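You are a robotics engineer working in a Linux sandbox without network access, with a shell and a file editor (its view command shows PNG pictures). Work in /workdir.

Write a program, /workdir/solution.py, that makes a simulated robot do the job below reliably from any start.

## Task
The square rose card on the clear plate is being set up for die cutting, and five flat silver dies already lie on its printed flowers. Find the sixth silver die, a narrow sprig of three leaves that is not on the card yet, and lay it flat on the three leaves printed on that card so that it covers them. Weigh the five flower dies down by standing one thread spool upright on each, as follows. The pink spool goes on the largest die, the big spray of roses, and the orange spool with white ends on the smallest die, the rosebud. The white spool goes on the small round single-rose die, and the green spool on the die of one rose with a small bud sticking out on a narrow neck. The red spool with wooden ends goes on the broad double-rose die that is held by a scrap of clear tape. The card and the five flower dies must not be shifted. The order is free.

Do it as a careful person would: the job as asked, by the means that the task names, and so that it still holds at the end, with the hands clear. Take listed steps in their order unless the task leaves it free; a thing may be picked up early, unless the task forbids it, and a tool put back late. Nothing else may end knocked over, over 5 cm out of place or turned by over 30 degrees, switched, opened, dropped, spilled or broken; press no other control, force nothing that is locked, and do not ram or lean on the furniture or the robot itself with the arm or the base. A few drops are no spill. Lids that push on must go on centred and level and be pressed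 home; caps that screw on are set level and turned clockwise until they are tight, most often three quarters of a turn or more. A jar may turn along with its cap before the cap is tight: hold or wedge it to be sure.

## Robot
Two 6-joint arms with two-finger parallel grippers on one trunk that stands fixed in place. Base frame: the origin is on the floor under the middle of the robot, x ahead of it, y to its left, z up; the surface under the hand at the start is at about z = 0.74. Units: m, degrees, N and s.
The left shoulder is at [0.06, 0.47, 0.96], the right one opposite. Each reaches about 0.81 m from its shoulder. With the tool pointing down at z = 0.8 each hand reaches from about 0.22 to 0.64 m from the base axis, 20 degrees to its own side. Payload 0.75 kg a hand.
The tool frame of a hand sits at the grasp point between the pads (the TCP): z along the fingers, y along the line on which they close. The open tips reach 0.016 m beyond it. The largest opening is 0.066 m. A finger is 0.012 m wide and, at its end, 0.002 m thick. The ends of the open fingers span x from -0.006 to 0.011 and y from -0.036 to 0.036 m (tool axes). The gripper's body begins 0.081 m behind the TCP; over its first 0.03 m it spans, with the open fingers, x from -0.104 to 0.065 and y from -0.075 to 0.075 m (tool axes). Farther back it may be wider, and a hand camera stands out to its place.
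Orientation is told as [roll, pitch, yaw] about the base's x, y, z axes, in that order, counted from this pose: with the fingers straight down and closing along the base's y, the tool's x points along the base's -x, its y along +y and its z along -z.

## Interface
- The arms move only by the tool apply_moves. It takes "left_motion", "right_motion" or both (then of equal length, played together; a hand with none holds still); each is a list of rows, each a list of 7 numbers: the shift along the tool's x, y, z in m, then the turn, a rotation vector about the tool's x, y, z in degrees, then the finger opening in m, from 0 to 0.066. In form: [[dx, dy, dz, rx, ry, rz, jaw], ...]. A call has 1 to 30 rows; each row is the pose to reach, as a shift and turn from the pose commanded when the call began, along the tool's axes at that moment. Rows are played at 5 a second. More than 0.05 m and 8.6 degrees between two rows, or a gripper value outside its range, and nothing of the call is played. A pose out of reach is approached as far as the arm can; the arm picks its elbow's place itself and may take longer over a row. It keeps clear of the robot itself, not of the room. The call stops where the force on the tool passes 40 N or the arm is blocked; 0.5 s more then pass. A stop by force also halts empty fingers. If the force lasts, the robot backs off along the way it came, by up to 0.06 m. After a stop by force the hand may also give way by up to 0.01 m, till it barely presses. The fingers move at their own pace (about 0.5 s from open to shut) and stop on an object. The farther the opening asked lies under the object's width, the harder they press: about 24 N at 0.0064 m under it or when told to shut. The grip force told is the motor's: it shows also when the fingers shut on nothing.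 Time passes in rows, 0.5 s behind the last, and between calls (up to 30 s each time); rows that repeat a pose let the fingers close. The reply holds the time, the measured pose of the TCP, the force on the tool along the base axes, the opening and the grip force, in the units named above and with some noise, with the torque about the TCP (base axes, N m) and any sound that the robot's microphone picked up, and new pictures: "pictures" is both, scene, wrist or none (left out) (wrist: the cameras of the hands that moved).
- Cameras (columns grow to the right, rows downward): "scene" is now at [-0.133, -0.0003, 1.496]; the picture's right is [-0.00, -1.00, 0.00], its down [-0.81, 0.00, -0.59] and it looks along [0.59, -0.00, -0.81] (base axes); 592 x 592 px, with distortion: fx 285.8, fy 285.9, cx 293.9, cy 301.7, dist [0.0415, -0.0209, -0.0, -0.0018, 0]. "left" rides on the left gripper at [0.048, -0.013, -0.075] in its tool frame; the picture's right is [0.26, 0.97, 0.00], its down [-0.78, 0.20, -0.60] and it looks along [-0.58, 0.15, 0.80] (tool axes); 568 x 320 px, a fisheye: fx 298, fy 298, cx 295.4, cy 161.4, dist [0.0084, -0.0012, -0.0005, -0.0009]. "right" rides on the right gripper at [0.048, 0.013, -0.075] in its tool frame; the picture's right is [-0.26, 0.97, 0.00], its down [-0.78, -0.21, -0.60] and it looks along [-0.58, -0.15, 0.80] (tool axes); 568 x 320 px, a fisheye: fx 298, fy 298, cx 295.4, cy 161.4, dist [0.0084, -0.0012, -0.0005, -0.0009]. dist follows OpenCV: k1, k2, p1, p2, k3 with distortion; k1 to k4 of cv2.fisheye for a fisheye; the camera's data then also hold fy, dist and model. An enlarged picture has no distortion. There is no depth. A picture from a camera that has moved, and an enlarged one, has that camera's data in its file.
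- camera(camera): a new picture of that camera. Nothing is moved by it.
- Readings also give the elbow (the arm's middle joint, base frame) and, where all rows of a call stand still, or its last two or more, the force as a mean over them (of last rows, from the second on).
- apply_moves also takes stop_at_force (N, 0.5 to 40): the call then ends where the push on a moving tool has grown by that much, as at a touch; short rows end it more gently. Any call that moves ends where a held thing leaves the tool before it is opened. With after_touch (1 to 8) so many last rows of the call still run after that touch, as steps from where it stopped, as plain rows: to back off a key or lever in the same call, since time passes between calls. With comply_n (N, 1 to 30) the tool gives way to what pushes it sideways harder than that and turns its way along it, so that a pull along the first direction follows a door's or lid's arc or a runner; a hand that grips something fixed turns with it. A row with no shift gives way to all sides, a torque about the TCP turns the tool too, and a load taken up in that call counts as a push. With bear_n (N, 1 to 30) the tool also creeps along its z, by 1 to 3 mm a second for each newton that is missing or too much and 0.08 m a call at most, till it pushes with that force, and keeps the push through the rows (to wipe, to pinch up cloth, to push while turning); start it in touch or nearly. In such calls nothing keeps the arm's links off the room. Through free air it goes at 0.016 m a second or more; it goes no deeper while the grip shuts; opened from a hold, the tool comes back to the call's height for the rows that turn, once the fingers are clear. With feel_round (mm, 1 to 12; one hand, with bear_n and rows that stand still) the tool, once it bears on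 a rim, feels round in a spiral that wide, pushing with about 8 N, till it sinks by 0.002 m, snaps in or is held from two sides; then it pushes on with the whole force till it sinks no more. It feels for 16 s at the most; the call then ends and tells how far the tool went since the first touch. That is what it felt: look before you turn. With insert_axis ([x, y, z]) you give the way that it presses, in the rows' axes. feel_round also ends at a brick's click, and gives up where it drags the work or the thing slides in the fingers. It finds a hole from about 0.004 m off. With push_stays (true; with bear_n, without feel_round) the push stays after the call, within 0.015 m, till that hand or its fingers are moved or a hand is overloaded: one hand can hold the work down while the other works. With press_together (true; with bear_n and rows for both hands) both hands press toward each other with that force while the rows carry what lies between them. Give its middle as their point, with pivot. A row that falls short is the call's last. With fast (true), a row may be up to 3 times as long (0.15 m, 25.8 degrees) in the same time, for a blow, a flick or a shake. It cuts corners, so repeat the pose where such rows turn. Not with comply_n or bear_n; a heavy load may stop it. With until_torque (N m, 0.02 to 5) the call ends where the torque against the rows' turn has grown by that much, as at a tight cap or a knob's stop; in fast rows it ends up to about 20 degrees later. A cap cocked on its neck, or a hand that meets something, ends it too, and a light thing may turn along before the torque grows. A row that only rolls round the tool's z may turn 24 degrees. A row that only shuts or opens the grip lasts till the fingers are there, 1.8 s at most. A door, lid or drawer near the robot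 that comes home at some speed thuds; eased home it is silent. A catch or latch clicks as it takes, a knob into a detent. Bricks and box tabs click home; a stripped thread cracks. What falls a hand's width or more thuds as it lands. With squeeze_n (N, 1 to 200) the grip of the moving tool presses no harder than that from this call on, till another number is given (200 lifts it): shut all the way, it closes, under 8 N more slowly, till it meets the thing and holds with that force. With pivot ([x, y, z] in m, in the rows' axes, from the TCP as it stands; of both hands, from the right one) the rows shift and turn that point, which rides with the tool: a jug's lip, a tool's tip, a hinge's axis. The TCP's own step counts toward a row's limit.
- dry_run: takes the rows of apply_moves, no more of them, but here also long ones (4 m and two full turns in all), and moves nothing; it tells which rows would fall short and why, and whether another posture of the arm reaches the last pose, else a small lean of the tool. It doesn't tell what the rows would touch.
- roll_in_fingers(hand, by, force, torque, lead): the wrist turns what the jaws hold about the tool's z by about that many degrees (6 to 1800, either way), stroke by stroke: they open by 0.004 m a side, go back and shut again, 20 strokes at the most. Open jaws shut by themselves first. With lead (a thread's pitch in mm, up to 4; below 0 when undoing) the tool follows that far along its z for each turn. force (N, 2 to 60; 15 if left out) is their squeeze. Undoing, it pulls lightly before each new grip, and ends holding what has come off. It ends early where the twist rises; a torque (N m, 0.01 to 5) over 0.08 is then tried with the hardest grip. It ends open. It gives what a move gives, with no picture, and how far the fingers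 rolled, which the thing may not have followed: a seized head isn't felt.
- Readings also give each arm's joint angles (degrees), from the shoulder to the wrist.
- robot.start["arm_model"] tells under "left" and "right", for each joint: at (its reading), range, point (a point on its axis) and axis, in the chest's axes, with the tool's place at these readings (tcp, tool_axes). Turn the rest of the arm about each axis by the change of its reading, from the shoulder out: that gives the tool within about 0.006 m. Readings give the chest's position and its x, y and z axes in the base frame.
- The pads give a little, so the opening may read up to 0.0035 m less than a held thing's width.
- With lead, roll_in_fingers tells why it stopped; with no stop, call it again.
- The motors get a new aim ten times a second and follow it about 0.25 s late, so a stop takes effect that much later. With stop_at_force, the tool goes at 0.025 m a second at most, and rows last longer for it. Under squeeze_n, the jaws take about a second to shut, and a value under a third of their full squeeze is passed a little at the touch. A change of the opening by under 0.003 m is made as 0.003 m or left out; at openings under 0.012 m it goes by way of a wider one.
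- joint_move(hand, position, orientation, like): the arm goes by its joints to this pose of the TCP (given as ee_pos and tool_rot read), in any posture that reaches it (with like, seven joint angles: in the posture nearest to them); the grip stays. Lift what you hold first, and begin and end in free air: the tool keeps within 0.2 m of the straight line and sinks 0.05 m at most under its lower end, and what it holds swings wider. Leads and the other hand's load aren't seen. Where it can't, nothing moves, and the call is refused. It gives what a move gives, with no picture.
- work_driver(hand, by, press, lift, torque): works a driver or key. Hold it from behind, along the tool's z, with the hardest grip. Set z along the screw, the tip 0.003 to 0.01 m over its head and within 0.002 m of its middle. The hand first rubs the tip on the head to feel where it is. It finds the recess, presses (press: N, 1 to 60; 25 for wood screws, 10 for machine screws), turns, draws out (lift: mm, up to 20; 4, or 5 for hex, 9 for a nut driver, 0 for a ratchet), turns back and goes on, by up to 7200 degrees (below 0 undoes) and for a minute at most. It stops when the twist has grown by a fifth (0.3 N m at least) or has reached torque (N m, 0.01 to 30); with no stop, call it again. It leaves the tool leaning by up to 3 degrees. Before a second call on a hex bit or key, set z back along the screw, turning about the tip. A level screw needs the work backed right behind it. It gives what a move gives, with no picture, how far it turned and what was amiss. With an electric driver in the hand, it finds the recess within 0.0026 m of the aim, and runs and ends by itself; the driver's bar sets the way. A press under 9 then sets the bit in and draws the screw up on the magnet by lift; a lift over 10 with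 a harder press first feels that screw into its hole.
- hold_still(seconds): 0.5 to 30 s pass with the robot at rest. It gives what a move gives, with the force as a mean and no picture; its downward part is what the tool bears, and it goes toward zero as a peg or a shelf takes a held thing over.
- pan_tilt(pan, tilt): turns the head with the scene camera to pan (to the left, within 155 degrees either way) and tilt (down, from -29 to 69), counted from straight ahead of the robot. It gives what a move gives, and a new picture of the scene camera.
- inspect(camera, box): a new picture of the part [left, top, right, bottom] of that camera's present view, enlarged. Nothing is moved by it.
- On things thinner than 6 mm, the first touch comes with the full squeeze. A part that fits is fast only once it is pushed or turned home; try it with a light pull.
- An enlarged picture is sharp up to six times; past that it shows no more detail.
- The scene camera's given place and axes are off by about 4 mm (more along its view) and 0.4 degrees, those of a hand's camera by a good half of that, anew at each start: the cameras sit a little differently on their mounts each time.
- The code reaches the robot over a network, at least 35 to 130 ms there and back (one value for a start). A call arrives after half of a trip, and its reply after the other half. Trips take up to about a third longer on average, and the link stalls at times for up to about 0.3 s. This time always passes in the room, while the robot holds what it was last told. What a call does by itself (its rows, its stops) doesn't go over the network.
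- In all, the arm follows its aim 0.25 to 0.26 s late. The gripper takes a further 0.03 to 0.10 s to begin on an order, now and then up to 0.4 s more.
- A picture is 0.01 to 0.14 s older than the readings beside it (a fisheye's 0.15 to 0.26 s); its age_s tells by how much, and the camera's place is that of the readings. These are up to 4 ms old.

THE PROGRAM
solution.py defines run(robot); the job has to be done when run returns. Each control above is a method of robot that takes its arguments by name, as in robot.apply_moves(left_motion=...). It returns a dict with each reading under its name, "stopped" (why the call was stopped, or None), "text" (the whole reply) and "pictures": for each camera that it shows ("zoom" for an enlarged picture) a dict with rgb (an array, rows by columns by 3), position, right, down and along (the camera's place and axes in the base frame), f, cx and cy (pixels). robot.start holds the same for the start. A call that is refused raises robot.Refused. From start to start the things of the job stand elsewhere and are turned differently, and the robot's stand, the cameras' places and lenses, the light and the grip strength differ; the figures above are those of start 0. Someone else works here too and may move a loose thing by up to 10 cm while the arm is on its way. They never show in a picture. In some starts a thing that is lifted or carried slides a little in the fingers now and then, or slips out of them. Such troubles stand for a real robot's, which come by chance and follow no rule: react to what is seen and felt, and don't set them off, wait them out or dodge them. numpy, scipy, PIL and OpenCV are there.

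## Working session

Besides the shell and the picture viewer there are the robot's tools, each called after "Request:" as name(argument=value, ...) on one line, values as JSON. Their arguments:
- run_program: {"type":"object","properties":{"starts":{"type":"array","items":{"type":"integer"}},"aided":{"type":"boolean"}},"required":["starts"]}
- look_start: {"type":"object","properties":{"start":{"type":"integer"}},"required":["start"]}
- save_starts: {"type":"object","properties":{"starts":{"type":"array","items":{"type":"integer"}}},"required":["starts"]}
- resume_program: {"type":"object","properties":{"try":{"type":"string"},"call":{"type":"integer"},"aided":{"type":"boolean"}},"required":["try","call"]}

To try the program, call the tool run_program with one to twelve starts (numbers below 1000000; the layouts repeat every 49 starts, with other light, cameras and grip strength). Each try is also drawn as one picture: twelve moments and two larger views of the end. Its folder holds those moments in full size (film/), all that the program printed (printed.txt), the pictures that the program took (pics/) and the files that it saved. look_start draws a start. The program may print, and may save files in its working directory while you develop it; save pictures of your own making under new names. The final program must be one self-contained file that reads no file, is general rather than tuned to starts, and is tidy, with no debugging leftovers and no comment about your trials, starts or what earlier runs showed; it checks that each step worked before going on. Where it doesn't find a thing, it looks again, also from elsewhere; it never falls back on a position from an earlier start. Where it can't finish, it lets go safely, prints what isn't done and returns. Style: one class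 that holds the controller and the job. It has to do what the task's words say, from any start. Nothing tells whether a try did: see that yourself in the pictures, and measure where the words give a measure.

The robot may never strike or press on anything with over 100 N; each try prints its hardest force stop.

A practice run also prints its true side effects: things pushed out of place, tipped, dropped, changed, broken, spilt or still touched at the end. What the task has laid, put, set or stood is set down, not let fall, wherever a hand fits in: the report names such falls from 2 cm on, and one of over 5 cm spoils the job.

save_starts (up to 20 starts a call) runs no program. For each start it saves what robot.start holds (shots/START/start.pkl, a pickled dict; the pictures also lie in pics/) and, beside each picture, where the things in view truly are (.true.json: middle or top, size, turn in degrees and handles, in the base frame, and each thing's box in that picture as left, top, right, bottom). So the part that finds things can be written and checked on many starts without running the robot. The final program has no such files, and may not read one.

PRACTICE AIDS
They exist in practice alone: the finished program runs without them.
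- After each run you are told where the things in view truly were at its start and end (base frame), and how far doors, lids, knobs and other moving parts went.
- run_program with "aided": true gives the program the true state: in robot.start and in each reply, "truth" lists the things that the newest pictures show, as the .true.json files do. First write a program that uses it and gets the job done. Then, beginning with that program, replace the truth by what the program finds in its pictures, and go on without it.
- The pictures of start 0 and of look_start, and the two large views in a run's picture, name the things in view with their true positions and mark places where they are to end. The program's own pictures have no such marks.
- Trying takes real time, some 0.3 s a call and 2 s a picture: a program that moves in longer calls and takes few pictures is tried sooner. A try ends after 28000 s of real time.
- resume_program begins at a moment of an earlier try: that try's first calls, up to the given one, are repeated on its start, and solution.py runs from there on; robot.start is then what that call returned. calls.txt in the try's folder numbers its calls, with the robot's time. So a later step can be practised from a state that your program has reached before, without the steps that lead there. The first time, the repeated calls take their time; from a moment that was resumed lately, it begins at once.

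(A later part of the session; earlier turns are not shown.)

```bash
cd /workdir && cat src/60_job.py
```

```text
    # ------------------------------------------------------------ holding

    def shut_on(self, hand, pose, force):
        """Grip the thing that lies at `pose`; gives that pose in the tool frame."""
        self.arms[hand].taken_at = self.tool(hand)
        self.grip(hand, 0, rows=6, squeeze_n=force)
        return inv(self.tool(hand)) @ pose

    def see_held(self, hand, held, model, middle=(0, 0, 0)):
        """Where the thing in the fingers now lies in the tool frame; it may have slid."""
        if self.opening(hand) < 0.006:
            raise Trouble(f"the {hand} hand does not hold its load")
        tool = self.tool(hand)
        view = self.hand_view(hand, apply(tool @ held, middle), 230)
        stayed, slid = (fit(view, tool @ held, model, cov) for cov in (spread(0.0013, 0.03), spread(0.004, 0.12)))
        found = slid if slid.count > 1.1 * stayed.count + 3 else stayed
        if found.share < 0.45:
            raise Trouble(f"the {hand} camera does not see the load")
        return inv(tool) @ found.pose

    def carry(self, hand, goal, load):
        """Carry a load (its points in the tool frame) to a pose, low round the obstacles if there is a way."""
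        start, points = self.tool(hand), np.vstack([hand_points(self.opening(hand)), load])
        for way in free_ways(start, goal, points, self.obstacles(), rises=(0.045, 0.1)):
            if max(self.strain(hand, pose) for pose in along([start, *way], 0.03)) < IMPOSSIBLE:
                return self.move(hand, *way, speed=0.1)
        raise Trouble("there is no free way to carry the load")

    def best_heading(self, hand, path, held, opening, obstacles):
        """The cost and heading of the best way to come down with the frame `held` level and take it along a path."""
        points, choices = hand_points(opening), [(IMPOSSIBLE, 0)]
        for heading in self.outward(hand, path[0]) + rad(np.arange(-120, 121, 10)):
            way = [flat(point, heading) @ inv(held) for point in path]
            way = [overhead(way[0]), *way] + [overhead(way[-1])] * (len(way) > 1)
            cost = max(self.strain(hand, pose) for pose in way)
            if cost < min(choices)[0]:
                room = clearance(along(way, 0.02), points, obstacles)
                choices.append((cost + (IMPOSSIBLE if room < 0.002 else (0.012 / room) ** 2), heading))
        return min(choices)

    def lower(self, hand, pose, held, across, upright):
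        """Bring the tool's point `held` over its place in `pose`, then straight down."""
        self.settle(hand, raised(pose, 0.004), across, 0.003, held)
        self.move(hand, pose, speed=0.01)
        self.settle(hand, pose, 1.3 * across, upright, held)

    def release(self, hand, opening):
        self.arms[hand].taken_at = None
        self.grip(hand, opening)

    def put_back(self, hand):
        """Set down what the hand still holds where it was taken."""
        place = self.arms[hand].taken_at
        if place is not None:
            self.grip(hand, 0)
            if self.opening(hand) > 0.006:
                self.travel(hand, raised(place, 0.015))
                self.move(hand, raised(place, 0.002), speed=0.02)
                self.release(hand, self.opening(hand) + 0.014)
            self.arms[hand].taken_at = None

    # ------------------------------------------------------------ the leaf die

    def find_leaf(self):
        """The leaf die's pose, on the jar's lid or wherever it has fallen."""
        for view, middle, reach in self.looks(LID_Z):
            hide(view, apply(self.card, np.c_[CARD_BORDER, np.zeros(4)]))
            score, lid = match(view, middle, reach, LID_MODEL)[0]
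            if score > 0.6:
                self.jar = lid[:3, 3]
            found = leaf_in(view, middle, reach, (LID_Z, TABLE_Z), 2)
            if found.count > LEAF_SEEN:
                if on_lid(found.pose):
                    self.jar = found.pose[:3, 3]
                return level(found.pose)
        raise Trouble("the leaf die is not to be seen")

    def see_leaf(self, hand, leaf, shift=0.002, spin=0.03):
        view = self.hand_view(hand, leaf[:3, 3])
        found = fit(view, leaf, LEAF_MODEL, spread([shift, shift, 0.6 * shift], [0.004, 0.004, spin]))
        if found.share < 0.45 or found.count < 35:
            raise Trouble("the leaf die is not where it was seen")
        return level(found.pose), view

    def easiest(self, hand, spot, leans):
        """An easy pose with the fingertips at `spot` and heading along its x; early leans (degrees) are preferred."""
        poses = [hand_pose(spot[:3, 3], yaw_of(spot), rad(lean), FINGERTIP) for lean in leans]
        costs = [max(self.strain(hand, pose), self.strain(hand, overhead(pose))) for pose in poses]
        if min(costs) >= IMPOSSIBLE:
            raise Trouble(f"the {hand} arm cannot reach {np.round(spot[:3, 3], 3)}")
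        return poses[np.argmin(costs + 0.12 * np.arange(len(costs)))]

    def see_overhang(self, hand, leaf, shift, spin):
        """The leaf die's pose from above, and the lid's middle in the die's frame."""
        self.arms[hand].opening = OPEN
        self.travel(hand, backed(self.easiest(hand, leaf @ frame([-0.02, 0, 0]), (10, 20, 0, 30)), 0.055))
        leaf, view = self.see_leaf(hand, leaf, shift, spin)
        _, lid = match(view, leaf[:3, 3], 0.02, LID_MODEL)[0]
        lid = fit(view, lid, LID_MODEL, spread([0.002, 0.002, 0.0002], 0.002))
        if lid.share < 0.4:
            raise Trouble("the lid under the leaf die is not to be seen")
        self.jar = lid.pose[:3, 3]
        return leaf, apply(inv(leaf), self.jar)

    def push_leaf(self, hand, leaf, lid):
        """Slide the die back over the lid's edge, by its far tip, till that tip is flush with the lid."""
        pusher = inv(leaf) @ self.easiest(hand, raised(leaf @ frame(LEAF_TIP + [0.006, 0, 0]), -0.0025), (8, 15, 0, 22, 30))
        self.move(hand, raised(leaf @ pusher, 0.02))
        self.grip(hand, SHUT, rows=5)
        leaf, _ = self.see_leaf(hand, leaf)
        self.move(hand, leaf @ pusher, speed=0.03)
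        leaf, _ = self.see_leaf(hand, leaf, 0.001)
        self.settle(hand, leaf @ pusher, 0.001, 0.001)
        slide = LEAF_TIP[0] - lid[0] - LID_RADIUS
        self.move(hand, leaf @ frame([-0.0045 - slide, 0, 0]) @ pusher, speed=0.012)
        self.move(hand, raised(leaf @ frame([-slide, 0, 0]) @ pusher, 0.004), raised(leaf @ pusher, 0.03), speed=0.04)
        return leaf @ frame([-slide, 0, 0])

    def off_lid(self, hand, leaf):
        """Make the die's near leaf overhang the lid; gives the die's pose."""
        leaf, lid = self.see_overhang(hand, leaf, 0.005, 0.06)
        for _ in range(3):
            if lid[0] < 0.008:
                leaf, lid = self.see_overhang(hand, self.push_leaf(hand, leaf, lid), 0.003, 0.1)
        if lid[0] < 0.006:
            raise Trouble("the leaf die does not overhang the lid enough")
        return leaf

    def find_edge(self, x):
        """The y of the table's right edge at this x: the step from the dark floor up to the light top."""
        middle, ticks = np.array([x, self.card[1, 3] - 0.33, TABLE_Z]), np.arange(-0.1, 0.1, 0.001)
        grid, colours, usable = from_above(self.scene_view(middle, 0.3), middle, ticks[60:140], ticks)
        steps = np.gradient(gaussian_filter1d(np.median(colours.mean(2), 1), 3)) * usable.all(1)
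        if steps.max() < 0.008:
            raise Trouble("the table's edge is not to be seen")
        return grid[steps.argmax(), 0, 1]

    def see_fallen(self, hand, leaf):
        """Find the die anew from above, near where it should lie."""
        self.arms[hand].opening = OPEN
        spot = flat(leaf[:3, 3], self.outward(hand, leaf[:3, 3]))
        self.travel(hand, overhead(self.easiest(hand, spot @ frame([-0.025, 0, 0]), (5, 15, -5, 25))))
        found = leaf_in(self.hand_view(hand, leaf[:3, 3], 260), leaf[:3, 3], 0.04, [TABLE_Z + 0.001])
        if found.count < LEAF_SEEN:
            raise Trouble("the fallen leaf die is not where it was seen")
        return level(found.pose)

    def stroke_plan(self, hand, paths, leans):
        """The cost and the tool's poses of the easiest way to draw the shut fingertips along one of the paths."""
        plans = []
        for path in paths:
            for lean in rad(leans):
                held = inv(hand_pose([0, 0, 0], 0, lean, FINGERTIP))
                cost, heading = self.best_heading(hand, path, held, SHUT, self.obstacles())
                plans.append((cost, [flat(point, heading) @ inv(held) for point in path]))
        return min(plans, key=lambda plan: plan[0])

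    def stroke(self, hand, leaf, poses):
        """Draw the shut fingertips through poses on or beside the die, pressed lightly down."""
        self.arms[hand].opening = SHUT
        self.travel(hand, backed(poses[0], 0.02))
        shift = frame(self.see_leaf(hand, leaf)[0][:3, 3] - leaf[:3, 3])
        first, *rest = (raised(shift @ pose, -0.002) for pose in poses)
        self.move(hand, raised(first, 0.007), speed=0.04)
        self.settle(hand, raised(first, 0.007), 0.0012, 0.003, FINGERTIP)
        self.move(hand, first, speed=0.01)
        self.move(hand, *rest, speed=0.03)
        self.move(hand, backed(self.tool(hand), 0.02), speed=0.04)

    def drag_leaf(self, hand, leaf, goal, edge):
        """Press on one of the die's leaves and draw it toward the goal; gives where it should then lie."""
        goal = frame([*goal[:2], leaf[2, 3]], leaf[:3, :3])
        ways = (way for way in free_ways(leaf, goal, leaf_points(), self.obstacles())
                if len(way) == 1 or way[0][1, 3] > edge + 0.04)
        for way in islice(ways, 6):
            shift = way[0][:3, 3] - leaf[:3, 3]
            shift *= min(1, 0.08 / norm(shift))
            spots = apply(level(leaf), LEAF_MIDDLES) + [0, 0, DIE_THICK * face_up(leaf)]
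            paths = [[spot, spot + shift] for spot in spots if min(spot[1], spot[1] + shift[1]) > edge + 0.015]
            cost, poses = self.stroke_plan(hand, paths, (4, 14, 24, 34))
            if cost < IMPOSSIBLE:
                self.stroke(hand, leaf, poses)
                return frame(shift) @ leaf
        raise Trouble("there is no room to slide the fallen leaf die")

    def spin_leaf(self, hand, leaf, spin, place):
        """Sweep one end of the die round the other, so that its middle stays near `place`."""
        side, choices = np.sign(spin), []
        for end in (-1, 1):
            pivot = flat(apply(leaf, [-0.024 * end, 0, 0]) - [0, 0, DIE_THICK * (not face_up(leaf))], yaw_of(leaf))
            arc = [pivot @ flat([0, 0, 0], angle) @ inv(pivot) for angle in np.linspace(0, spin + side * rad(8), 5)]
            path = [apply(swing @ pivot, [0.048 * end, -0.016 * end * side, 0]) for swing in arc]
            choices.append((norm((arc[-1] @ leaf)[:2, 3] - place), path, arc[-1] @ leaf))
        _, path, after = min(choices, key=lambda choice: choice[0])
        cost, poses = self.stroke_plan(hand, [path], (4, 10))
        if cost >= IMPOSSIBLE:
            raise Trouble("there is no room to turn the fallen leaf die")
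        self.stroke(hand, leaf, poses)
        return after

    def off_table(self, hand, leaf):
        """Slide and turn the fallen die till its near leaf overhangs the table's edge; gives its pose."""
        x = self.jar[0] - 0.125
        edge = self.find_edge(x)
        for _ in range(16):
            leaf = self.see_fallen(hand, leaf)
            spin = wrap(rad(85) - yaw_of(leaf @ LEAF_PINCH))
            aligned = abs(spin) < rad(12)
            place = np.array([x, edge + (0.009 if aligned else 0.07)])
            miss = place - leaf[:2, 3]
            if aligned and abs(miss[0]) < 0.01 and abs(miss[1]) < 0.003:
                return leaf
            if aligned or norm(miss) > 0.02:
                leaf = self.drag_leaf(hand, leaf, place, edge)
            else:
                leaf = self.spin_leaf(hand, leaf, np.clip(spin, -1.1, 1.1), place)
        raise Trouble("the fallen leaf die does not get to the table's edge")

    def pinch_leaf(self, hand, leaf, lean):
        """Pinch the overhanging leaf by its edges and lift the die; gives its pose in the tool frame."""
        def pose(height):
            spot = leaf @ LEAF_PINCH
            return hand_pose(spot[:3, 3] + [0, 0, height - PINCH_DEPTH], yaw_of(spot), lean, FINGERTIP)

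        self.arms[hand].opening = ROUND_LEAF
        for height in (0.025, 0.005):
            self.move(hand, pose(height), speed=0.08)
            leaf, _ = self.see_leaf(hand, leaf, 0.0015)
        self.lower(hand, pose(0), FINGERTIP, 0.001, 0.001)
        held = self.shut_on(hand, leaf, 12)
        self.move(hand, backed(pose(0.007), 0.006), speed=0.03)
        return self.see_held(hand, held, LEAF_MODEL)

    def turn_over(self, hand):
        """Roll the pinched die over, with the fingers level and the hand beyond the table's edge, and lay it down."""
        start = raised(self.tool(hand), 0.05)
        tip = apply(start, FINGERTIP) + [0, 0.055, 0.015]
        pose = hand_pose(tip, heading_of(start), np.pi / 2, FINGERTIP)
        side = -np.sign(self.solve(hand, pose, self.joints(hand))[5])
        way = [start] + [pose @ flat([0, 0, 0], side * angle) for angle in rad([0, 60, 120, 180])]
        self.move(hand, *way, speed=0.15)
        touch = raised(way[-1], TABLE_Z + 0.05 - way[-1][2, 3])
        self.move(hand, touch, raised(backed(touch, 0.012), -0.011), raised(backed(touch, 0.021), -0.026), speed=0.025)
        self.release(hand, ROUND_LEAF)
        self.move(hand, *way[::-1], speed=0.15)

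    def leaf_pose(self, held, height):
        """The tool's pose with the die level over the print, and die and fingertips `height` above the card."""
        pose = self.card @ LEAF_ON_CARD @ inv(held)
        return raised(pose, max(CARD_Z - apply(pose, FINGERTIP)[2], 0) + height)

    def take_leaf(self):
        """Get the die into a hand with its face up; gives that hand and the die's pose in its tool frame."""
        for _ in range(2):
            leaf = self.find_leaf()
            hand = min(HANDS, key=lambda hand: norm(self.jar - self.arms[hand].shoulder))
            self.calibrate(hand)
            if not on_lid(leaf):
                self.park(hand)
            leaf = self.off_lid(hand, leaf) if on_lid(leaf) else self.off_table(hand, leaf)
            if face_up(leaf):
                lay = self.easiest(hand, self.card @ LEAF_ON_CARD @ LEAF_PINCH, range(22, 40, 2))
                return hand, self.pinch_leaf(hand, leaf, np.arccos(-lay[2, 2]))
            self.pinch_leaf(hand, leaf, rad(35))
            self.turn_over(hand)
        raise Trouble("the leaf die lies face down")

    def lay_leaf(self):
        hand, held = self.take_leaf()
        goal, over = self.card @ LEAF_ON_CARD, self.leaf_pose(held, 0.03)
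        clear = frame([*(self.jar[:2] + [-0.085, 0.06]), CARD_Z + 0.03], (over @ held)[:3, :3]) @ inv(held)
        self.carry(hand, raised(clear, max(self.tool(hand)[2, 3] - clear[2, 3], 0)), leaf_points(held))
        self.move(hand, clear, speed=0.1)
        self.carry(hand, over, leaf_points(held))
        for height in (0.008, 0.003):
            held = self.see_held(hand, held, LEAF_MODEL)
            self.fix_on_card(hand, self.card_view(hand, leaf_points(self.tool(hand) @ held)))
            self.move(hand, self.leaf_pose(held, height), speed=5 * height)
        for _ in range(4):
            self.settle(hand, self.leaf_pose(held, 0.003), 0.0008, 0.0015, held[:3, 3])
            held = self.see_held(hand, held, LEAF_MODEL)
            if leaf_miss(self.tool(hand) @ held, goal) < 0.0015:
                break
        self.release(hand, self.opening(hand) + 0.006)
        self.move(hand, raised(self.tool(hand), 0.02), speed=0.04)
        self.arms[hand].opening = OPEN
        self.move(hand, backed(self.tool(hand), 0.04))
        self.fix_on_card(hand, self.card_view(hand))
        found = fit(self.hand_view(hand, goal[:3, 3]), goal, LEAF_MODEL, spread([0.003, 0.003, 0.0003], [0.003, 0.003, 0.06]))
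        self.leaf_laid = found.share > 0.45 and leaf_miss(found.pose, goal) < 0.005

    # ------------------------------------------------------------ the spools

    def goal_of(self, name):
        return apply(self.card, [*centroid(FLOWER_DIES[SPOOLS[name][0]]), DIE_THICK])

    def stands(self, name):
        return name in self.spools and norm(self.spools[name] - self.goal_of(name)) < 0.005

    def plan(self, foot, goal, obstacles):
        """The easiest way for one hand to take a spool from `foot` to `goal`."""
        plans = []
        for hand in HANDS:
            for lean in rad(np.arange(6, 39, 4)):
                held = spool_hold(lean)
                take, heading = self.best_heading(hand, [foot], held, ROUND_SPOOL, obstacles)
                leave, _ = self.best_heading(hand, [goal], held, OFF_SPOOL, obstacles)
                cost = take + leave + ((lean - rad(16)) / rad(12)) ** 2
                plans.append(SimpleNamespace(cost=cost, hand=hand, held=held, heading=heading, goal=goal))
        return min(plans, key=lambda plan: plan.cost)

    def route(self, name):
        """A plan straight to the spool's die or, where that is awkward, to a free place on the way."""
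        foot, goal, obstacles = self.spools[name], self.goal_of(name), self.obstacles(name)
        best = self.plan(foot, goal, obstacles)
        least = best.cost
        for y in np.arange(-0.16, 0.161, 0.02) if least > RELAY_COST + 3 else ():
            stop = np.array([*apply(self.card, [RELAY_X, y, 0])[:2], TABLE_Z])
            if all(norm(stop[:2] - post[:2]) > 0.045 for post in obstacles):
                first = self.plan(foot, stop, obstacles)
                cost = first.cost + self.plan(stop, goal, obstacles).cost + RELAY_COST
                if cost < least:
                    best, least = first, cost
        if least >= IMPOSSIBLE:
            raise Trouble(f"no hand can take the {name} spool to its die")
        return best

    def see_spool(self, hand, name, shift):
        found = fit(self.hand_view(hand), flat(self.spools[name]), spool_model, spread(shift, 0.012))
        if found.share < 0.5 or found.count < 45:
            raise Trouble(f"the {name} spool is not where it was seen")
        self.spools[name] = found.pose[:3, 3]

    def take_spool(self, name, plan):
        """Grip the spool and lift it a little; gives its pose in the tool frame."""
        hand = plan.hand

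        def grasp():
            return flat(self.spools[name], plan.heading) @ inv(plan.held)

        self.arms[hand].opening = OPEN
        self.travel(hand, backed(grasp(), 0.085))
        self.see_spool(hand, name, 0.005)
        self.arms[hand].opening = ROUND_SPOOL
        self.move(hand, backed(grasp(), 0.038), speed=0.08)
        self.see_spool(hand, name, 0.002)
        self.move(hand, grasp(), speed=0.06)
        self.see_spool(hand, name, 0.002)
        self.settle(hand, grasp(), 0.0015, 0.0025, SPOOL_HOLD)
        foot = self.spools.pop(name)
        held = self.shut_on(hand, flat(foot, plan.heading), 20)
        self.move(hand, raised(self.tool(hand), CARD_Z + 0.014 - self.floor(foot)), speed=0.05)
        return self.see_held(hand, held, spool_model, SPOOL_MIDDLE)

    def spool_pose(self, hand, foot, held, height):
        """The tool's best pose with the held spool upright, `height` above `foot`."""
        cost, heading = self.best_heading(hand, [foot], held, OFF_SPOOL, self.obstacles())
        if cost >= IMPOSSIBLE:
            raise Trouble(f"the {hand} hand cannot stand the spool upright as it lies in the fingers")
        return raised(flat(foot, heading), height) @ inv(held)

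    def stand_spool(self, name):
        if name not in self.spools:
            raise Trouble(f"the {name} spool is not to be seen")
        plan = self.route(name)
        hand, goal = plan.hand, plan.goal
        self.calibrate(hand)
        held = self.take_spool(name, plan)
        pose = self.spool_pose(hand, goal, held, CARD_Z + 0.015 - goal[2])
        self.carry(hand, pose, spool_points(held))
        upright = flat(goal + [0, 0, 0.0025], yaw_of(pose @ held))
        held = self.see_held(hand, held, spool_model, SPOOL_MIDDLE)
        self.fix_on_card(hand, self.card_view(hand, spool_points(self.tool(hand) @ held)))
        self.move(hand, raised(upright, 0.004) @ inv(held), speed=0.03)
        held = self.see_held(hand, held, spool_model, SPOOL_MIDDLE)
        self.lower(hand, upright @ inv(held), held[:3, 3], 0.0013, 0.002)
        self.release(hand, OFF_SPOOL)
        self.spools[name] = goal
        self.move(hand, backed(self.tool(hand), 0.05), speed=0.06)
        self.see_spool(hand, name, 0.002)

    # ------------------------------------------------------------ the job

    def attempt(self, step, *arguments):
        try:
            step(*arguments)
        except (Trouble, self.robot.Refused) as trouble:
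            print(trouble)
            return False
        return True

    def undone(self):
        return [LEAF] * (not self.leaf_laid) + [name for name in SPOOLS if not self.stands(name)]

    def run(self):
        tries = dict.fromkeys([LEAF, *SPOOLS], TRIES)
        ready = any(self.attempt(self.find_card) for _ in range(3))
        while ready:
            self.attempt(self.survey)
            name = next((name for name in self.undone() if tries[name]), None)
            if name is None:
                break
            tries[name] -= 1
            if not (self.attempt(self.lay_leaf) if name == LEAF else self.attempt(self.stand_spool, name)):
                for hand in HANDS:
                    self.attempt(self.put_back, hand)
        for name in self.undone():
            print("Not done:", "the leaf die is not on its print" if name == LEAF
                  else f"the {name} spool does not stand on the {SPOOLS[name][0]} die")


def run(robot):
    DieSetter(robot).run()
```

```bash
cd /workdir && cat src/30_vision.py src/40_room.py; cut -c1-160 src/20_shapes.py
```

```text
# ---------------------------------------------------------------- pictures and outline models
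# A model maps the thing's pose in the camera to edge points, their tangents and their kinds.

EDGE, TO_PINK, TO_LIGHT, COLOUR = range(4)
PINKNESS = np.float32([0.5, -1, 0.5])


def camera_pose(picture):
    return frame(picture["position"], np.array([picture["right"], picture["down"], picture["along"]]).T)


def pixels(picture, points):
    """Where points given in the camera's frame show in the picture."""
    x, y, z = np.moveaxis(points, -1, 0)
    k = picture.get("dist")
    if picture.get("model") == "fisheye":
        radius = np.maximum(np.hypot(x, y), 1e-9)
        angle = np.arctan2(radius, z)
        scale = angle * np.polyval([*k[::-1], 1], angle ** 2) / radius
        x, y = x * scale, y * scale
    else:
        x, y = x / np.maximum(z, 1e-3), y / np.maximum(z, 1e-3)
        if k is not None:
            r2 = x * x + y * y
            scale = 1 + r2 * (k[0] + r2 * (k[1] + r2 * k[4]))
            x, y = (x * scale + 2 * k[2] * x * y + k[3] * (r2 + 2 * x * x),
                    y * scale + 2 * k[3] * x * y + k[2] * (r2 + 2 * y * y))
    return np.stack([picture["cx"] + picture["f"] * x, picture["cy"] + picture.get("fy", picture["f"]) * y], -1)


def sample(image, where):
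    return cv2.remap(image, np.ascontiguousarray(where, np.float32), None, cv2.INTER_LINEAR)


def make_view(picture, camera):
    """A picture with its camera's pose and the channels in which edges are sought."""
    rgb = cv2.GaussianBlur(picture["rgb"].astype(np.float32), (0, 0), 0.8)
    log = np.log(rgb + 0.08 * np.percentile(rgb.max(2), 85) + 1)
    return SimpleNamespace(picture=picture, camera=camera, rgb=rgb, log=log, light=log.mean(2),
                           pink=log @ PINKNESS,
                           free=np.ones(rgb.shape[:2], np.uint8), fields={})


def hide(view, points, margin=3):
    """Leave out of the view whatever the hull of these world points covers."""
    local = apply(inv(view.camera), points)
    if local[:, 2].min() > 0.005:
        hull = cv2.convexHull(np.int32(np.clip(pixels(view.picture, local), -9999, 9999)))
        cv2.fillConvexPoly(view.free, hull, 0)
        cv2.polylines(view.free, [hull], True, 0, 2 * margin + 1)
        view.fields.clear()


def gradients(image):
    return (np.atleast_3d(cv2.Sobel(image, cv2.CV_32F, *d, scale=1 / 8)) for d in ((1, 0), (0, 1)))


def edge_lines(image, floor):
    """Each pixel's edge direction with its angle doubled, fading below the contrast `floor`."""
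    gx, gy = gradients(image)
    return np.dstack([(gx * gx - gy * gy).mean(2), 2 * (gx * gy).mean(2)]) / (
        (gx * gx + gy * gy).mean(2, keepdims=True) + floor ** 2)


def doubled(normals):
    return np.stack([normals[..., 0] ** 2 - normals[..., 1] ** 2, 2 * normals[..., 0] * normals[..., 1]], -1)


def edge_field(view, kind, blur):
    """Edge directions (doubled where the side does not matter), spread over `blur` pixels."""
    if (kind, blur) not in view.fields:
        if blur:
            field = cv2.GaussianBlur(edge_field(view, kind, 0), (0, 0), blur) * np.hypot(blur, 1.2) / 1.2
        elif kind in (EDGE, COLOUR):
            field = edge_lines(view.light if kind == EDGE else view.log, 0.02) * view.free[..., None]
        else:
            field = np.dstack([*gradients(cv2.GaussianBlur(view.pink, (0, 0), 0.8) if kind == TO_PINK else view.light)])
            size = norm(field, axis=2, keepdims=True)
            field = field * view.free[..., None] * size / (size ** 2 + 0.04 ** 2)
        view.fields[kind, blur] = field.astype(np.float32)
    return view.fields[kind, blur]


def project_edges(view, pose, points, tangents):
    """Pixels, unit normals and pixels per metre of edge points of a thing at `pose` in the camera."""
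    local = apply(pose, points)
    where = pixels(view.picture, local)
    along = (pixels(view.picture, local + 1e-4 * tangents @ pose[:3, :3].T) - where) / 1e-4
    scale = np.maximum(norm(along, axis=-1), 1e-6)
    return where, np.stack([along[..., 1], -along[..., 0]], -1) / scale[..., None], scale


def pixel_jacobian(view, pose, points, where):
    return np.stack([(pixels(view.picture, apply(pose @ twist(step), points)) - where) / 1e-4
                     for step in 1e-4 * np.eye(6)], -1)


def edge_score(view, where, normals, kinds, blur):
    """Mean agreement with the picture's edges of each row of placed edge points."""
    total = 0
    for kind in set(kinds):
        chosen = kinds == kind
        wanted = doubled(normals[chosen]) if kind in (EDGE, COLOUR) else normals[chosen]
        total = total + (sample(edge_field(view, kind, blur), where[:, chosen]) * wanted).sum((1, 2))
    return total / len(kinds)


def is_free(view, where, border=4):
    height, width = view.free.shape
    inside = np.all((where > border) & (where < [width - 1 - border, height - 1 - border]), -1)
    column, row = np.clip(np.round(where), 0, [width - 1, height - 1]).astype(int).T
    return inside & (view.free[row, column] > 0)


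def search(view, pose, model, cov, count=300, tries=900):
    """The twist within `cov` that best lays the model on the edges, by sampling from coarse to fine."""
    random = np.random.default_rng(0)
    points, tangents, kinds = model(pose)
    where, _, scale = project_edges(view, pose, points, tangents)
    weight = np.minimum(scale, 2 * np.median(scale)) * np.where(is_free(view, where, -10), 1, 0.02)
    chosen = np.searchsorted(np.cumsum(weight) / weight.sum(), (np.arange(count) + 0.5) / count)
    points, tangents, kinds = points[chosen], tangents[chosen], kinds[chosen]
    mean, scatter, precision = np.zeros(6), cov, inv(cov)
    for blur in (8, 6, 4, 3, 2, 1.3):
        anchor = mean
        where, normals, _ = project_edges(view, pose @ twist(anchor), points, tangents)
        slope = pixel_jacobian(view, pose @ twist(anchor), points, where).reshape(-1, 6)
        for _ in range(2):
            guesses = random.standard_normal((tries, 6)) @ np.linalg.cholesky(scatter).T + mean
            guesses[0] = mean
            placed = where + ((guesses - anchor) @ slope.T).reshape(tries, -1, 2)
            score = 400 * edge_score(view, placed, normals, kinds, blur) - (guesses @ precision * guesses).sum(1)
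            best = guesses[np.argsort(-score)[:tries // 25]]
            mean, scatter = best[:tries // 80].mean(0), 1.6 * np.cov(best.T) + 0.06 * scatter
    return mean


def nearest_edges(view, where, normals, kinds, reach):
    """Offset along each normal to the strongest edge within reach, and that edge's strength."""
    steps = np.arange(-reach - 3, reach + 3.01, 0.5)
    line = where[:, None] + steps[None, :, None] * normals[:, None]
    side = np.c_[-normals[:, 1], normals[:, 0]][:, None]
    colour = sum(sample(view.log, line + k * side) for k in (-1, 0, 1)) / 3
    light, rise = colour.mean(2), (colour[:, 8:-4] - colour[:, 4:-8]) / 2
    groove = np.maximum(light[:, 9:-3] + light[:, 3:-9] - 2 * light[:, 6:-6], 0) * 0.58
    strength = np.choose(kinds[:, None], [np.hypot(rise.mean(2), groove), rise @ PINKNESS, rise.mean(2),
                                          norm(rise, axis=2) / np.sqrt(3)])
    peak = np.clip(strength.argmax(1), 1, strength.shape[1] - 2)
    before, at, after = (strength[np.arange(len(peak)), peak + k] for k in (-1, 0, 1))
    offset = steps[6:-6][peak] + 0.25 * np.clip((before - after) / np.minimum(before + after - 2 * at, -1e-9), -1, 1)
    return offset, np.where((at >= before) & (at >= after) & (at > 0.008), at, 0)


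def fit(view, guess, model, cov):
    """Fit a model whose world pose is about `guess`, within the covariance `cov` of its own twist.

    Gives the pose, the twist to it, the picture's information on that twist, and the share and
    number of visible edge points that lie on an edge.
    """
    start, precision = inv(view.camera) @ guess, inv(cov)
    shift = search(view, start, model, cov)
    for reach in (4, 3, 2, 2):
        pose = start @ twist(shift)
        points, tangents, kinds = model(pose)
        where, normals, scale = project_edges(view, pose, points, tangents)
        seen = is_free(view, where)
        if seen.sum() < 10:
            return SimpleNamespace(pose=guess, twist=np.zeros(6), info=np.zeros((6, 6)), share=0.0, count=0)
        points, kinds, where, normals, scale = (a[seen] for a in (points, kinds, where, normals, scale))
        offset, strength = nearest_edges(view, where, normals, kinds, reach)
        slope = np.einsum("ni,nij->nj", normals, pixel_jacobian(view, pose, points, where))
        trust = strength ** 2 / (strength ** 2 + 0.02 ** 2) * np.minimum(1, scale / np.median(scale))
        trust *= min(1, 60 / max(trust.sum(), 1)) / 0.5 ** 2
        step = np.zeros(6)
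        for _ in range(6):
            miss = offset - slope @ step
            weight = trust / (1 + (miss / (0.35 * reach)) ** 2) ** 2
            info = slope.T @ (slope * weight[:, None])
            step = np.linalg.solve(info + precision, slope.T @ (weight * offset) - precision @ shift)
        shift = twist_of(twist(shift) @ twist(step))
    good = (strength > 0) & (np.abs(miss) < 1)
    return SimpleNamespace(pose=guess @ twist(shift), twist=shift, info=info, share=good.mean(), count=good.sum())


def from_above(view, centre, xs, ys):
    """A level grid round `centre`, the colours that the view shows there, and where these can be used."""
    grid = np.dstack([*np.meshgrid(xs, ys), np.zeros((len(ys), len(xs)))]) + centre
    local = apply(inv(view.camera), grid)
    where = pixels(view.picture, local)
    usable = cv2.erode(np.uint8(sample(view.free, where) * (local[..., 2] > 0.02)), np.ones((5, 5)))
    return grid, sample(view.log, where), usable


def match(view, centre, reach, model, attitudes=(FACE_UP,), step=0.001, count=1):
    """The best places for a model's flat outline on the level plane through `centre`, as (score, pose)."""
    points, tangents, _ = model(frame([0, 0, 1], FINGERS_DOWN))
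    radius = int(norm(points[:, :2], axis=1).max() / step) + 2
    ticks = np.arange(-(reach // step) - radius, reach // step + radius + 1) * step
    grid, colours, usable = from_above(view, centre, ticks, ticks)
    lines = edge_lines(cv2.GaussianBlur(colours, (0, 0), 0.7), 0.025) * usable[..., None]
    lines = cv2.GaussianBlur(np.float32(lines), (0, 0), 0.9)
    scores = []
    for axes in attitudes:
        column, row = np.round(points @ axes.T / step + radius).astype(int).T[:2]
        kernel = np.zeros((2 * radius + 1, 2 * radius + 1, 2), np.float32)
        np.add.at(kernel, (row, column), -doubled(tangents @ axes.T) / len(points))
        scores.append(cv2.matchTemplate(lines, kernel, cv2.TM_CCORR))
    best, found = np.max(scores, 0), []
    for _ in range(count):
        row, column = np.unravel_index(best.argmax(), best.shape)
        axes = attitudes[np.argmax([score[row, column] for score in scores])]
        found.append((best[row, column], frame(grid[row + radius, column + radius], axes)))
        cv2.circle(best, (int(column), int(row)), radius, -1, -1)
    return found


def plate_model(parts, spacing):
    """Flat shapes given as (polygon, kind, thickness). An edge that faces the camera shows its wall."""
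    rows = []
    for polygon, kind, thickness in parts:
        for a, b in zip(polygon, np.roll(polygon, -1, 0)):
            count = max(1, round(norm(b - a) / spacing))
            rows += [[*(a + (b - a) * (k + 0.5) / count), thickness, *((a - b) / norm(b - a)), 0, kind]
                     for k in range(count)]
    points, tangents, kinds = np.split(np.array(rows), [3, 6], 1)

    def model(pose):
        facing = np.cross(tangents, inv(pose)[:3, 3] - points)[:, 2] > 0
        return points * np.where(facing[:, None], [1, 1, 0.5], 1), tangents, kinds.ravel().astype(int)
    return model


def circle(radius, count=48):
    angle = (np.arange(count) + 0.5) * 2 * np.pi / count
    return radius * np.c_[np.cos(angle), np.sin(angle)]


def spool_model(pose):
    """The rims and flanks of a spool, whose origin is the middle of its foot, that the camera can see."""
    eye = inv(pose)[:3, 3]
    ring, side, parts = circle(1), eye[:2] / norm(eye[:2]), []
    for index, (radius, height) in enumerate(SPOOL_RIMS):
        near = (ring, ring[::2], ring[ring @ eye[:2] > radius])[min(index, 2)]
        parts.append(np.c_[radius * near, np.full(len(near), height), near[:, 1], -near[:, 0], 0 * near[:, 0]])
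    toward = min(THREAD_RADIUS / norm(eye[:2]), 1)
    for sign in (-1, 1):
        flank = THREAD_RADIUS * (toward * side + sign * np.sqrt(1 - toward ** 2) * side[::-1] * [-1, 1])
        parts.append([[*flank, height, 0, 0, 1] for height in np.linspace(0.009, 0.035, 16)])
    points, tangents = np.hsplit(np.vstack(parts), 2)
    shown = spool_shows(eye, points)
    return points[shown], tangents[shown], np.full(shown.sum(), COLOUR)


def spool_shows(eye, points):
    """Whether points on a spool are clear of its top flange as seen from `eye`."""
    under = SPOOL_RIMS[2][1]
    crossing = points + (eye - points) * ((under - points[:, 2]) / (eye[2] - points[:, 2]))[:, None]
    return (points[:, 2] >= under) | (norm(crossing[:, :2], axis=1) > SPOOL_RADIUS + 0.0005)


def spool_tints(view, pose):
    """Log ratios red/green and blue/green of a spool's thread (nan if hidden) and red/blue of its top."""
    eye, ring = (inv(pose) @ view.camera)[:3, 3], circle(1)
    facing = THREAD_RADIUS * ring[ring @ eye[:2] > 0.6 * norm(eye[:2])]
    thread = np.array([[*point, height] for point in facing for height in np.linspace(0.011, 0.033, 8)])
    colours = []
    for points in (thread[spool_shows(eye, thread)], np.c_[0.009 * ring, np.full(len(ring), SPOOL_HEIGHT)]):
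        where = pixels(view.picture, apply(inv(view.camera) @ pose, points))
        where = where[is_free(view, where)]
        colours.append(np.log(np.median(sample(view.rgb, where[None])[0], 0) + 8) if len(where) > 11 else np.full(3, np.nan))
    (red, green, blue), top = colours
    return np.array([red - green, blue - green, top[0] - top[2]])


def finger_corners(opening, side):
    return (FINGER + [0, opening / 2, 0]) * [1, side, 1]


def finger_model(opening):
    points, tangents = [], []
    for side in (-1, 1):
        corners = finger_corners(opening, side)
        for a, b, count, end in zip(corners, corners[1:], (14, 8, 20), (0.06, 0.15, 0.06)):
            points.append(np.linspace(a + end * (b - a), b - end * (b - a), count))
            tangents.append(np.tile(side * (a - b) / norm(b - a), (count, 1)))
    points, tangents = np.vstack(points), np.vstack(tangents)
    return lambda pose: (points, tangents, np.full(len(points), TO_LIGHT))


CARD_BORDER = CARD_HALF * np.array([[1, 1], [-1, 1], [-1, -1], [1, -1]])
CARD_PARTS = [(CARD_BORDER, TO_PINK, 0)] + [(die, EDGE, DIE_THICK) for die in FLOWER_DIES.values()]
CARD_MODEL = plate_model(CARD_PARTS + [(leaf, EDGE, 0) for leaf in PRINTED_LEAVES], 0.0015)
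LEAF_MODEL = plate_model([(LEAF_DIE, EDGE, DIE_THICK)], 0.0007)
LID_MODEL = plate_model([(circle(LID_RADIUS, 120), COLOUR, 0)], 0.002)
SPOOL_TOP_MODEL = plate_model([(circle(radius), COLOUR, 0) for radius, _ in SPOOL_RIMS[:2]], 0.002)


# ---------------------------------------------------------------- room for the hand

def hand_points(opening):
    """Points on the fingers, the gripper's body and the camera, in the tool frame."""
    points = [[x, y, -0.081] for x in np.linspace(-0.104, 0.065, 6) for y in np.linspace(-0.075, 0.075, 7)]
    points += [[0.06, y, -0.068] for y in (-0.03, -0.01, 0.01, 0.03)]
    for back in (0, 0.012, 0.024, 0.04, 0.058, 0.078):
        for x in np.linspace(-0.001 - 0.36 * back, 0.009 + 0.17 * back, 3):
            for y in (0, min(0.002 + 0.53 * back, 0.042)):
                points += [[x, side * (opening / 2 + y), 0.017 - back] for side in (-1, 1)]
    return np.array(points)


def spool_points(pose):
    return apply(pose, [[*point, height] for point in circle(SPOOL_RADIUS, 12) for height in (0, SPOOL_HEIGHT)])


def leaf_points(pose=np.eye(4)):
    return apply(pose, np.c_[LEAF_DIE, np.zeros(len(LEAF_DIE))])


def clearance(poses, points, obstacles):
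    """How near the tool's points come to the robot's platform and to posts given as (x, y, radius, top)."""
    placed = np.vstack([apply(pose, points) for pose in poses])
    least = np.maximum(placed[:, 0] - PLATFORM_X, placed[:, 2] - PLATFORM_Z).min()
    for x, y, radius, top in obstacles:
        least = min(least, np.maximum(np.hypot(placed[:, 0] - x, placed[:, 1] - y) - radius, placed[:, 2] - top).min())
    return least


def along(way, spacing):
    """Poses at about this spacing on the straight lines through the poses of a way."""
    poses = [way[0]]
    for start, goal in zip(way, way[1:]):
        step = gap(goal, start)
        count = int(max(norm(step[:3]), 0.1 * norm(step[3:])) / spacing) + 1
        poses += [nudged(start, step * (k + 1) / count) for k in range(count)]
    return poses


def free_ways(start, goal, points, obstacles, rises=()):
    """Ways to the goal on which the points keep clear: straight, then round, then over the obstacles."""
    wanted = min(0.012, clearance([start, goal], points, obstacles) - 0.001)
    step, ticks, ways = gap(goal, start), np.arange(-0.18, 0.181, 0.02), [([goal], 0)]
    for via in np.dstack(np.meshgrid(ticks, ticks)).reshape(-1, 2) + (start[:2, 3] + goal[:2, 3]) / 2:
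        before, after = norm(via - start[:2, 3]), norm(via - goal[:2, 3])
        axes = nudged(start, step * before / (before + after))[:3, :3]
        ways.append(([frame([*via, max(start[2, 3], goal[2, 3])], axes), goal], before + after))
    ways += [([raised(start, rise), raised(goal, rise), goal], 1 + rise) for rise in rises]
    for way, _ in sorted(ways, key=lambda entry: entry[1]):
        if clearance(along([start, *way], 0.01), points, obstacles) >= wanted:
            yield way


def backed(pose, distance):
    return pose @ frame([0, 0, -distance])


def overhead(pose):
    """The pose drawn back along the fingers till it is above everything on the table."""
    return backed(pose, max(CLEAR_Z - pose[2, 3], 0) / max(-pose[2, 2], 0.6))


def spool_hold(lean):
    """An upright spool's pose in the frame of a tool that leans so. Its x is the tool's heading."""
    return inv(hand_pose(SPOOL_MIDDLE, 0, lean, SPOOL_HOLD))


def leaf_in(view, middle, reach, heights, count=1):
    """The best fit of the leaf die, with either face up, that the view has on these levels."""
    guesses = [guess for height in heights for face in (FACE_UP, FACE_DOWN)
               for _, guess in match(view, [*middle[:2], height], reach, LEAF_MODEL, turns(5, face), 0.0012, count)]
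    cov = spread([0.002, 0.002, 0.0015], [0.01, 0.01, 0.05])
    return max((fit(view, guess, LEAF_MODEL, cov) for guess in guesses), key=lambda found: found.count)


def on_lid(leaf):
    return leaf[2, 3] > LID_Z - 0.02


def leaf_miss(pose, goal):
    """How far the leaf die's outline lies from its goal at the worst, seen from above."""
    return norm(leaf_points(pose)[:, :2] - leaf_points(goal)[:, :2], axis=1).max()


# Outlines in mm: of the flower dies and the print about the card's middle, of the leaf die about its own.
FLOWER_DIES = {
    "rose spray": outline("""
        18.9,12.9 17.7,4.3 13.7,2.3 13.3,0.5 19.3,-0.5 20.7,-2.9 16.1,-7.5 10.5,-8.9 10.5,-10.5
        19.3,-12.1 27.3,-12.5 28.7,-15.1 27.7,-19.1 29.9,-22.7 32.7,-24.1 32.3,-26.5 28.3,-27.3
        23.3,-25.5 19.9,-25.9 15.3,-19.1 10.3,-14.1 4.3,-12.5 -1.7,-7.9 -2.9,-8.5 -3.1,-12.1
        -4.9,-12.7 -7.7,-9.1 -11.3,-8.1 -9.1,-12.1 -7.9,-22.1 -8.9,-27.1 -13.5,-32.9 -17.1,-29.7
        -21.1,-27.7 -23.7,-21.1 -24.3,-12.5 -26.3,-12.9 -27.5,-15.5 -33.7,-17.7 -38.7,-19.9
        -40.1,-16.1 -39.7,-8.1 -36.3,-2.1 -30.1,2.3 -42.7,13.9 -50.7,15.1 -54.3,13.9 -54.7,17.9
        -57.7,21.9 -59.1,32.9 -62.3,30.7 -70.9,29.5 -70.3,39.9 -72.1,48.9 -70.1,56.9 -62.1,61.9
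        -67.7,71.3 -66.3,72.3 -58.3,63.9 -56.3,59.9 -55.5,53.9 -48.7,55.1 -42.7,53.9 -36.7,50.9
        -35.7,60.9 -32.3,65.5 -25.7,67.1 -21.1,65.5 -19.9,54.3 -13.9,54.3 -13.7,60.7 -10.7,61.5
        -9.7,54.5 -3.1,51.9 -0.1,48.9 0.1,45.5 -2.1,43.5 -0.1,33.1 6.3,32.3 17.3,19.9"""),
    "double rose": outline("""
        71.7,33.9 69.9,25.9 65.7,22.9 62.7,15.9 56.3,14.3 46.9,16.3 42.9,15.3 37.7,18.7 34.9,29.1
        33.9,20.9 31.7,19.7 30.3,21.3 29.9,26.3 24.9,25.5 16.9,32.5 15.9,36.3 11.7,40.5 6.9,39.9
        4.7,42.3 4.3,56.9 8.3,62.3 14.9,64.3 17.3,68.3 25.7,69.5 28.3,71.3 31.3,69.9 34.9,71.5
        40.3,68.9 48.3,68.3 52.3,66.3 54.7,61.9 54.9,52.3 60.3,51.5 65.3,47.5 67.7,41.3 70.3,38.9"""),
    "single rose": outline("""
        71.1,-15.3 67.9,-22.5 61.3,-26.7 57.3,-27.1 51.3,-32.5 47.7,-31.3 45.5,-34.3 43.3,-32.5
        43.7,-29.5 40.7,-23.1 38.1,-22.5 34.1,-16.1 32.7,-9.1 36.5,-5.7 38.3,0.9 51.3,7.5 57.3,6.7
        62.3,2.9 68.9,-8.1 67.9,-12.1"""),
    "rose and bud": outline("""
        -12.7,-53.1 -13.7,-58.1 -16.3,-62.1 -16.9,-67.1 -21.7,-70.1 -29.7,-70.7 -34.3,-73.3
        -39.7,-73.1 -42.3,-71.3 -44.3,-73.5 -47.1,-70.7 -50.7,-70.7 -57.1,-66.1 -61.7,-65.1
        -65.3,-57.7 -64.3,-50.1 -60.3,-44.1 -59.7,-39.7 -53.5,-38.9 -53.5,-37.1 -68.7,-36.9
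        -73.1,-32.5 -73.7,-21.7 -70.7,-20.1 -69.1,-15.7 -62.3,-13.1 -59.7,-8.9 -51.7,-9.5
        -45.1,-14.1 -43.9,-23.7 -38.3,-24.3 -37.5,-26.5 -39.7,-28.1 -46.3,-28.7 -46.7,-31.3
        -27.1,-29.5 -23.1,-37.1 -19.1,-47.7 -15.1,-48.9"""),
    "rosebud": outline("""
        18.7,-42.1 16.7,-44.5 16.1,-48.1 13.3,-48.9 13.3,-53.1 10.3,-56.7 3.9,-59.1 3.7,-63.1
        1.3,-64.1 -0.1,-59.1 -6.7,-50.1 -8.5,-43.1 -8.1,-38.1 -2.7,-32.7 5.3,-32.1 12.3,-33.3
        17.3,-37.7"""),
}
PRINTED_LEAVES = [
    outline("""
        70.1,-38.3 67.7,-43.1 65.7,-48.5 61.3,-52.5 55.9,-53.7 49.9,-52.5 51.3,-48.1 53.7,-42.1
        58.5,-37.5 64.3,-36.5"""),
    outline("""
        47.5,-54.7 41.9,-57.7 36.3,-59.9 31.9,-59.9 26.9,-57.1 23.1,-52.3 28.7,-49.1 34.9,-46.7
        39.5,-47.3 43.9,-50.3"""),
    outline("""
        27.3,-58.7 25.3,-64.1 22.5,-69.5 17.9,-73.1 12.9,-74.1 6.9,-72.9 8.3,-68.1 11.3,-62.1
        16.3,-57.7 21.9,-56.7"""),
]
LEAF_DIE = outline("""
    -26.5,-5.0 -24.1,-5.2 -15.9,-2.8 -10.2,2.8 -8.0,-1.3 -0.9,-4.7 7.0,-4.3 10.9,-2.9 18.6,-6.7
    26.8,-6.5 33.5,-3.8 36.4,0.8 28.5,5.4 26.4,5.9 19.4,5.2 13.9,0.9 11.0,0.8 13.8,4.2 12.9,7.1
    9.4,7.1 6.5,2.4 3.4,7.7 2.2,9.1 -5.8,11.5 -12.8,10.6 -12.5,7.4 -13.4,5.8 -18.8,7.9 -24.9,7.7
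    -26.7,7.3 -32.6,3.3 -36.7,-0.8""")
```

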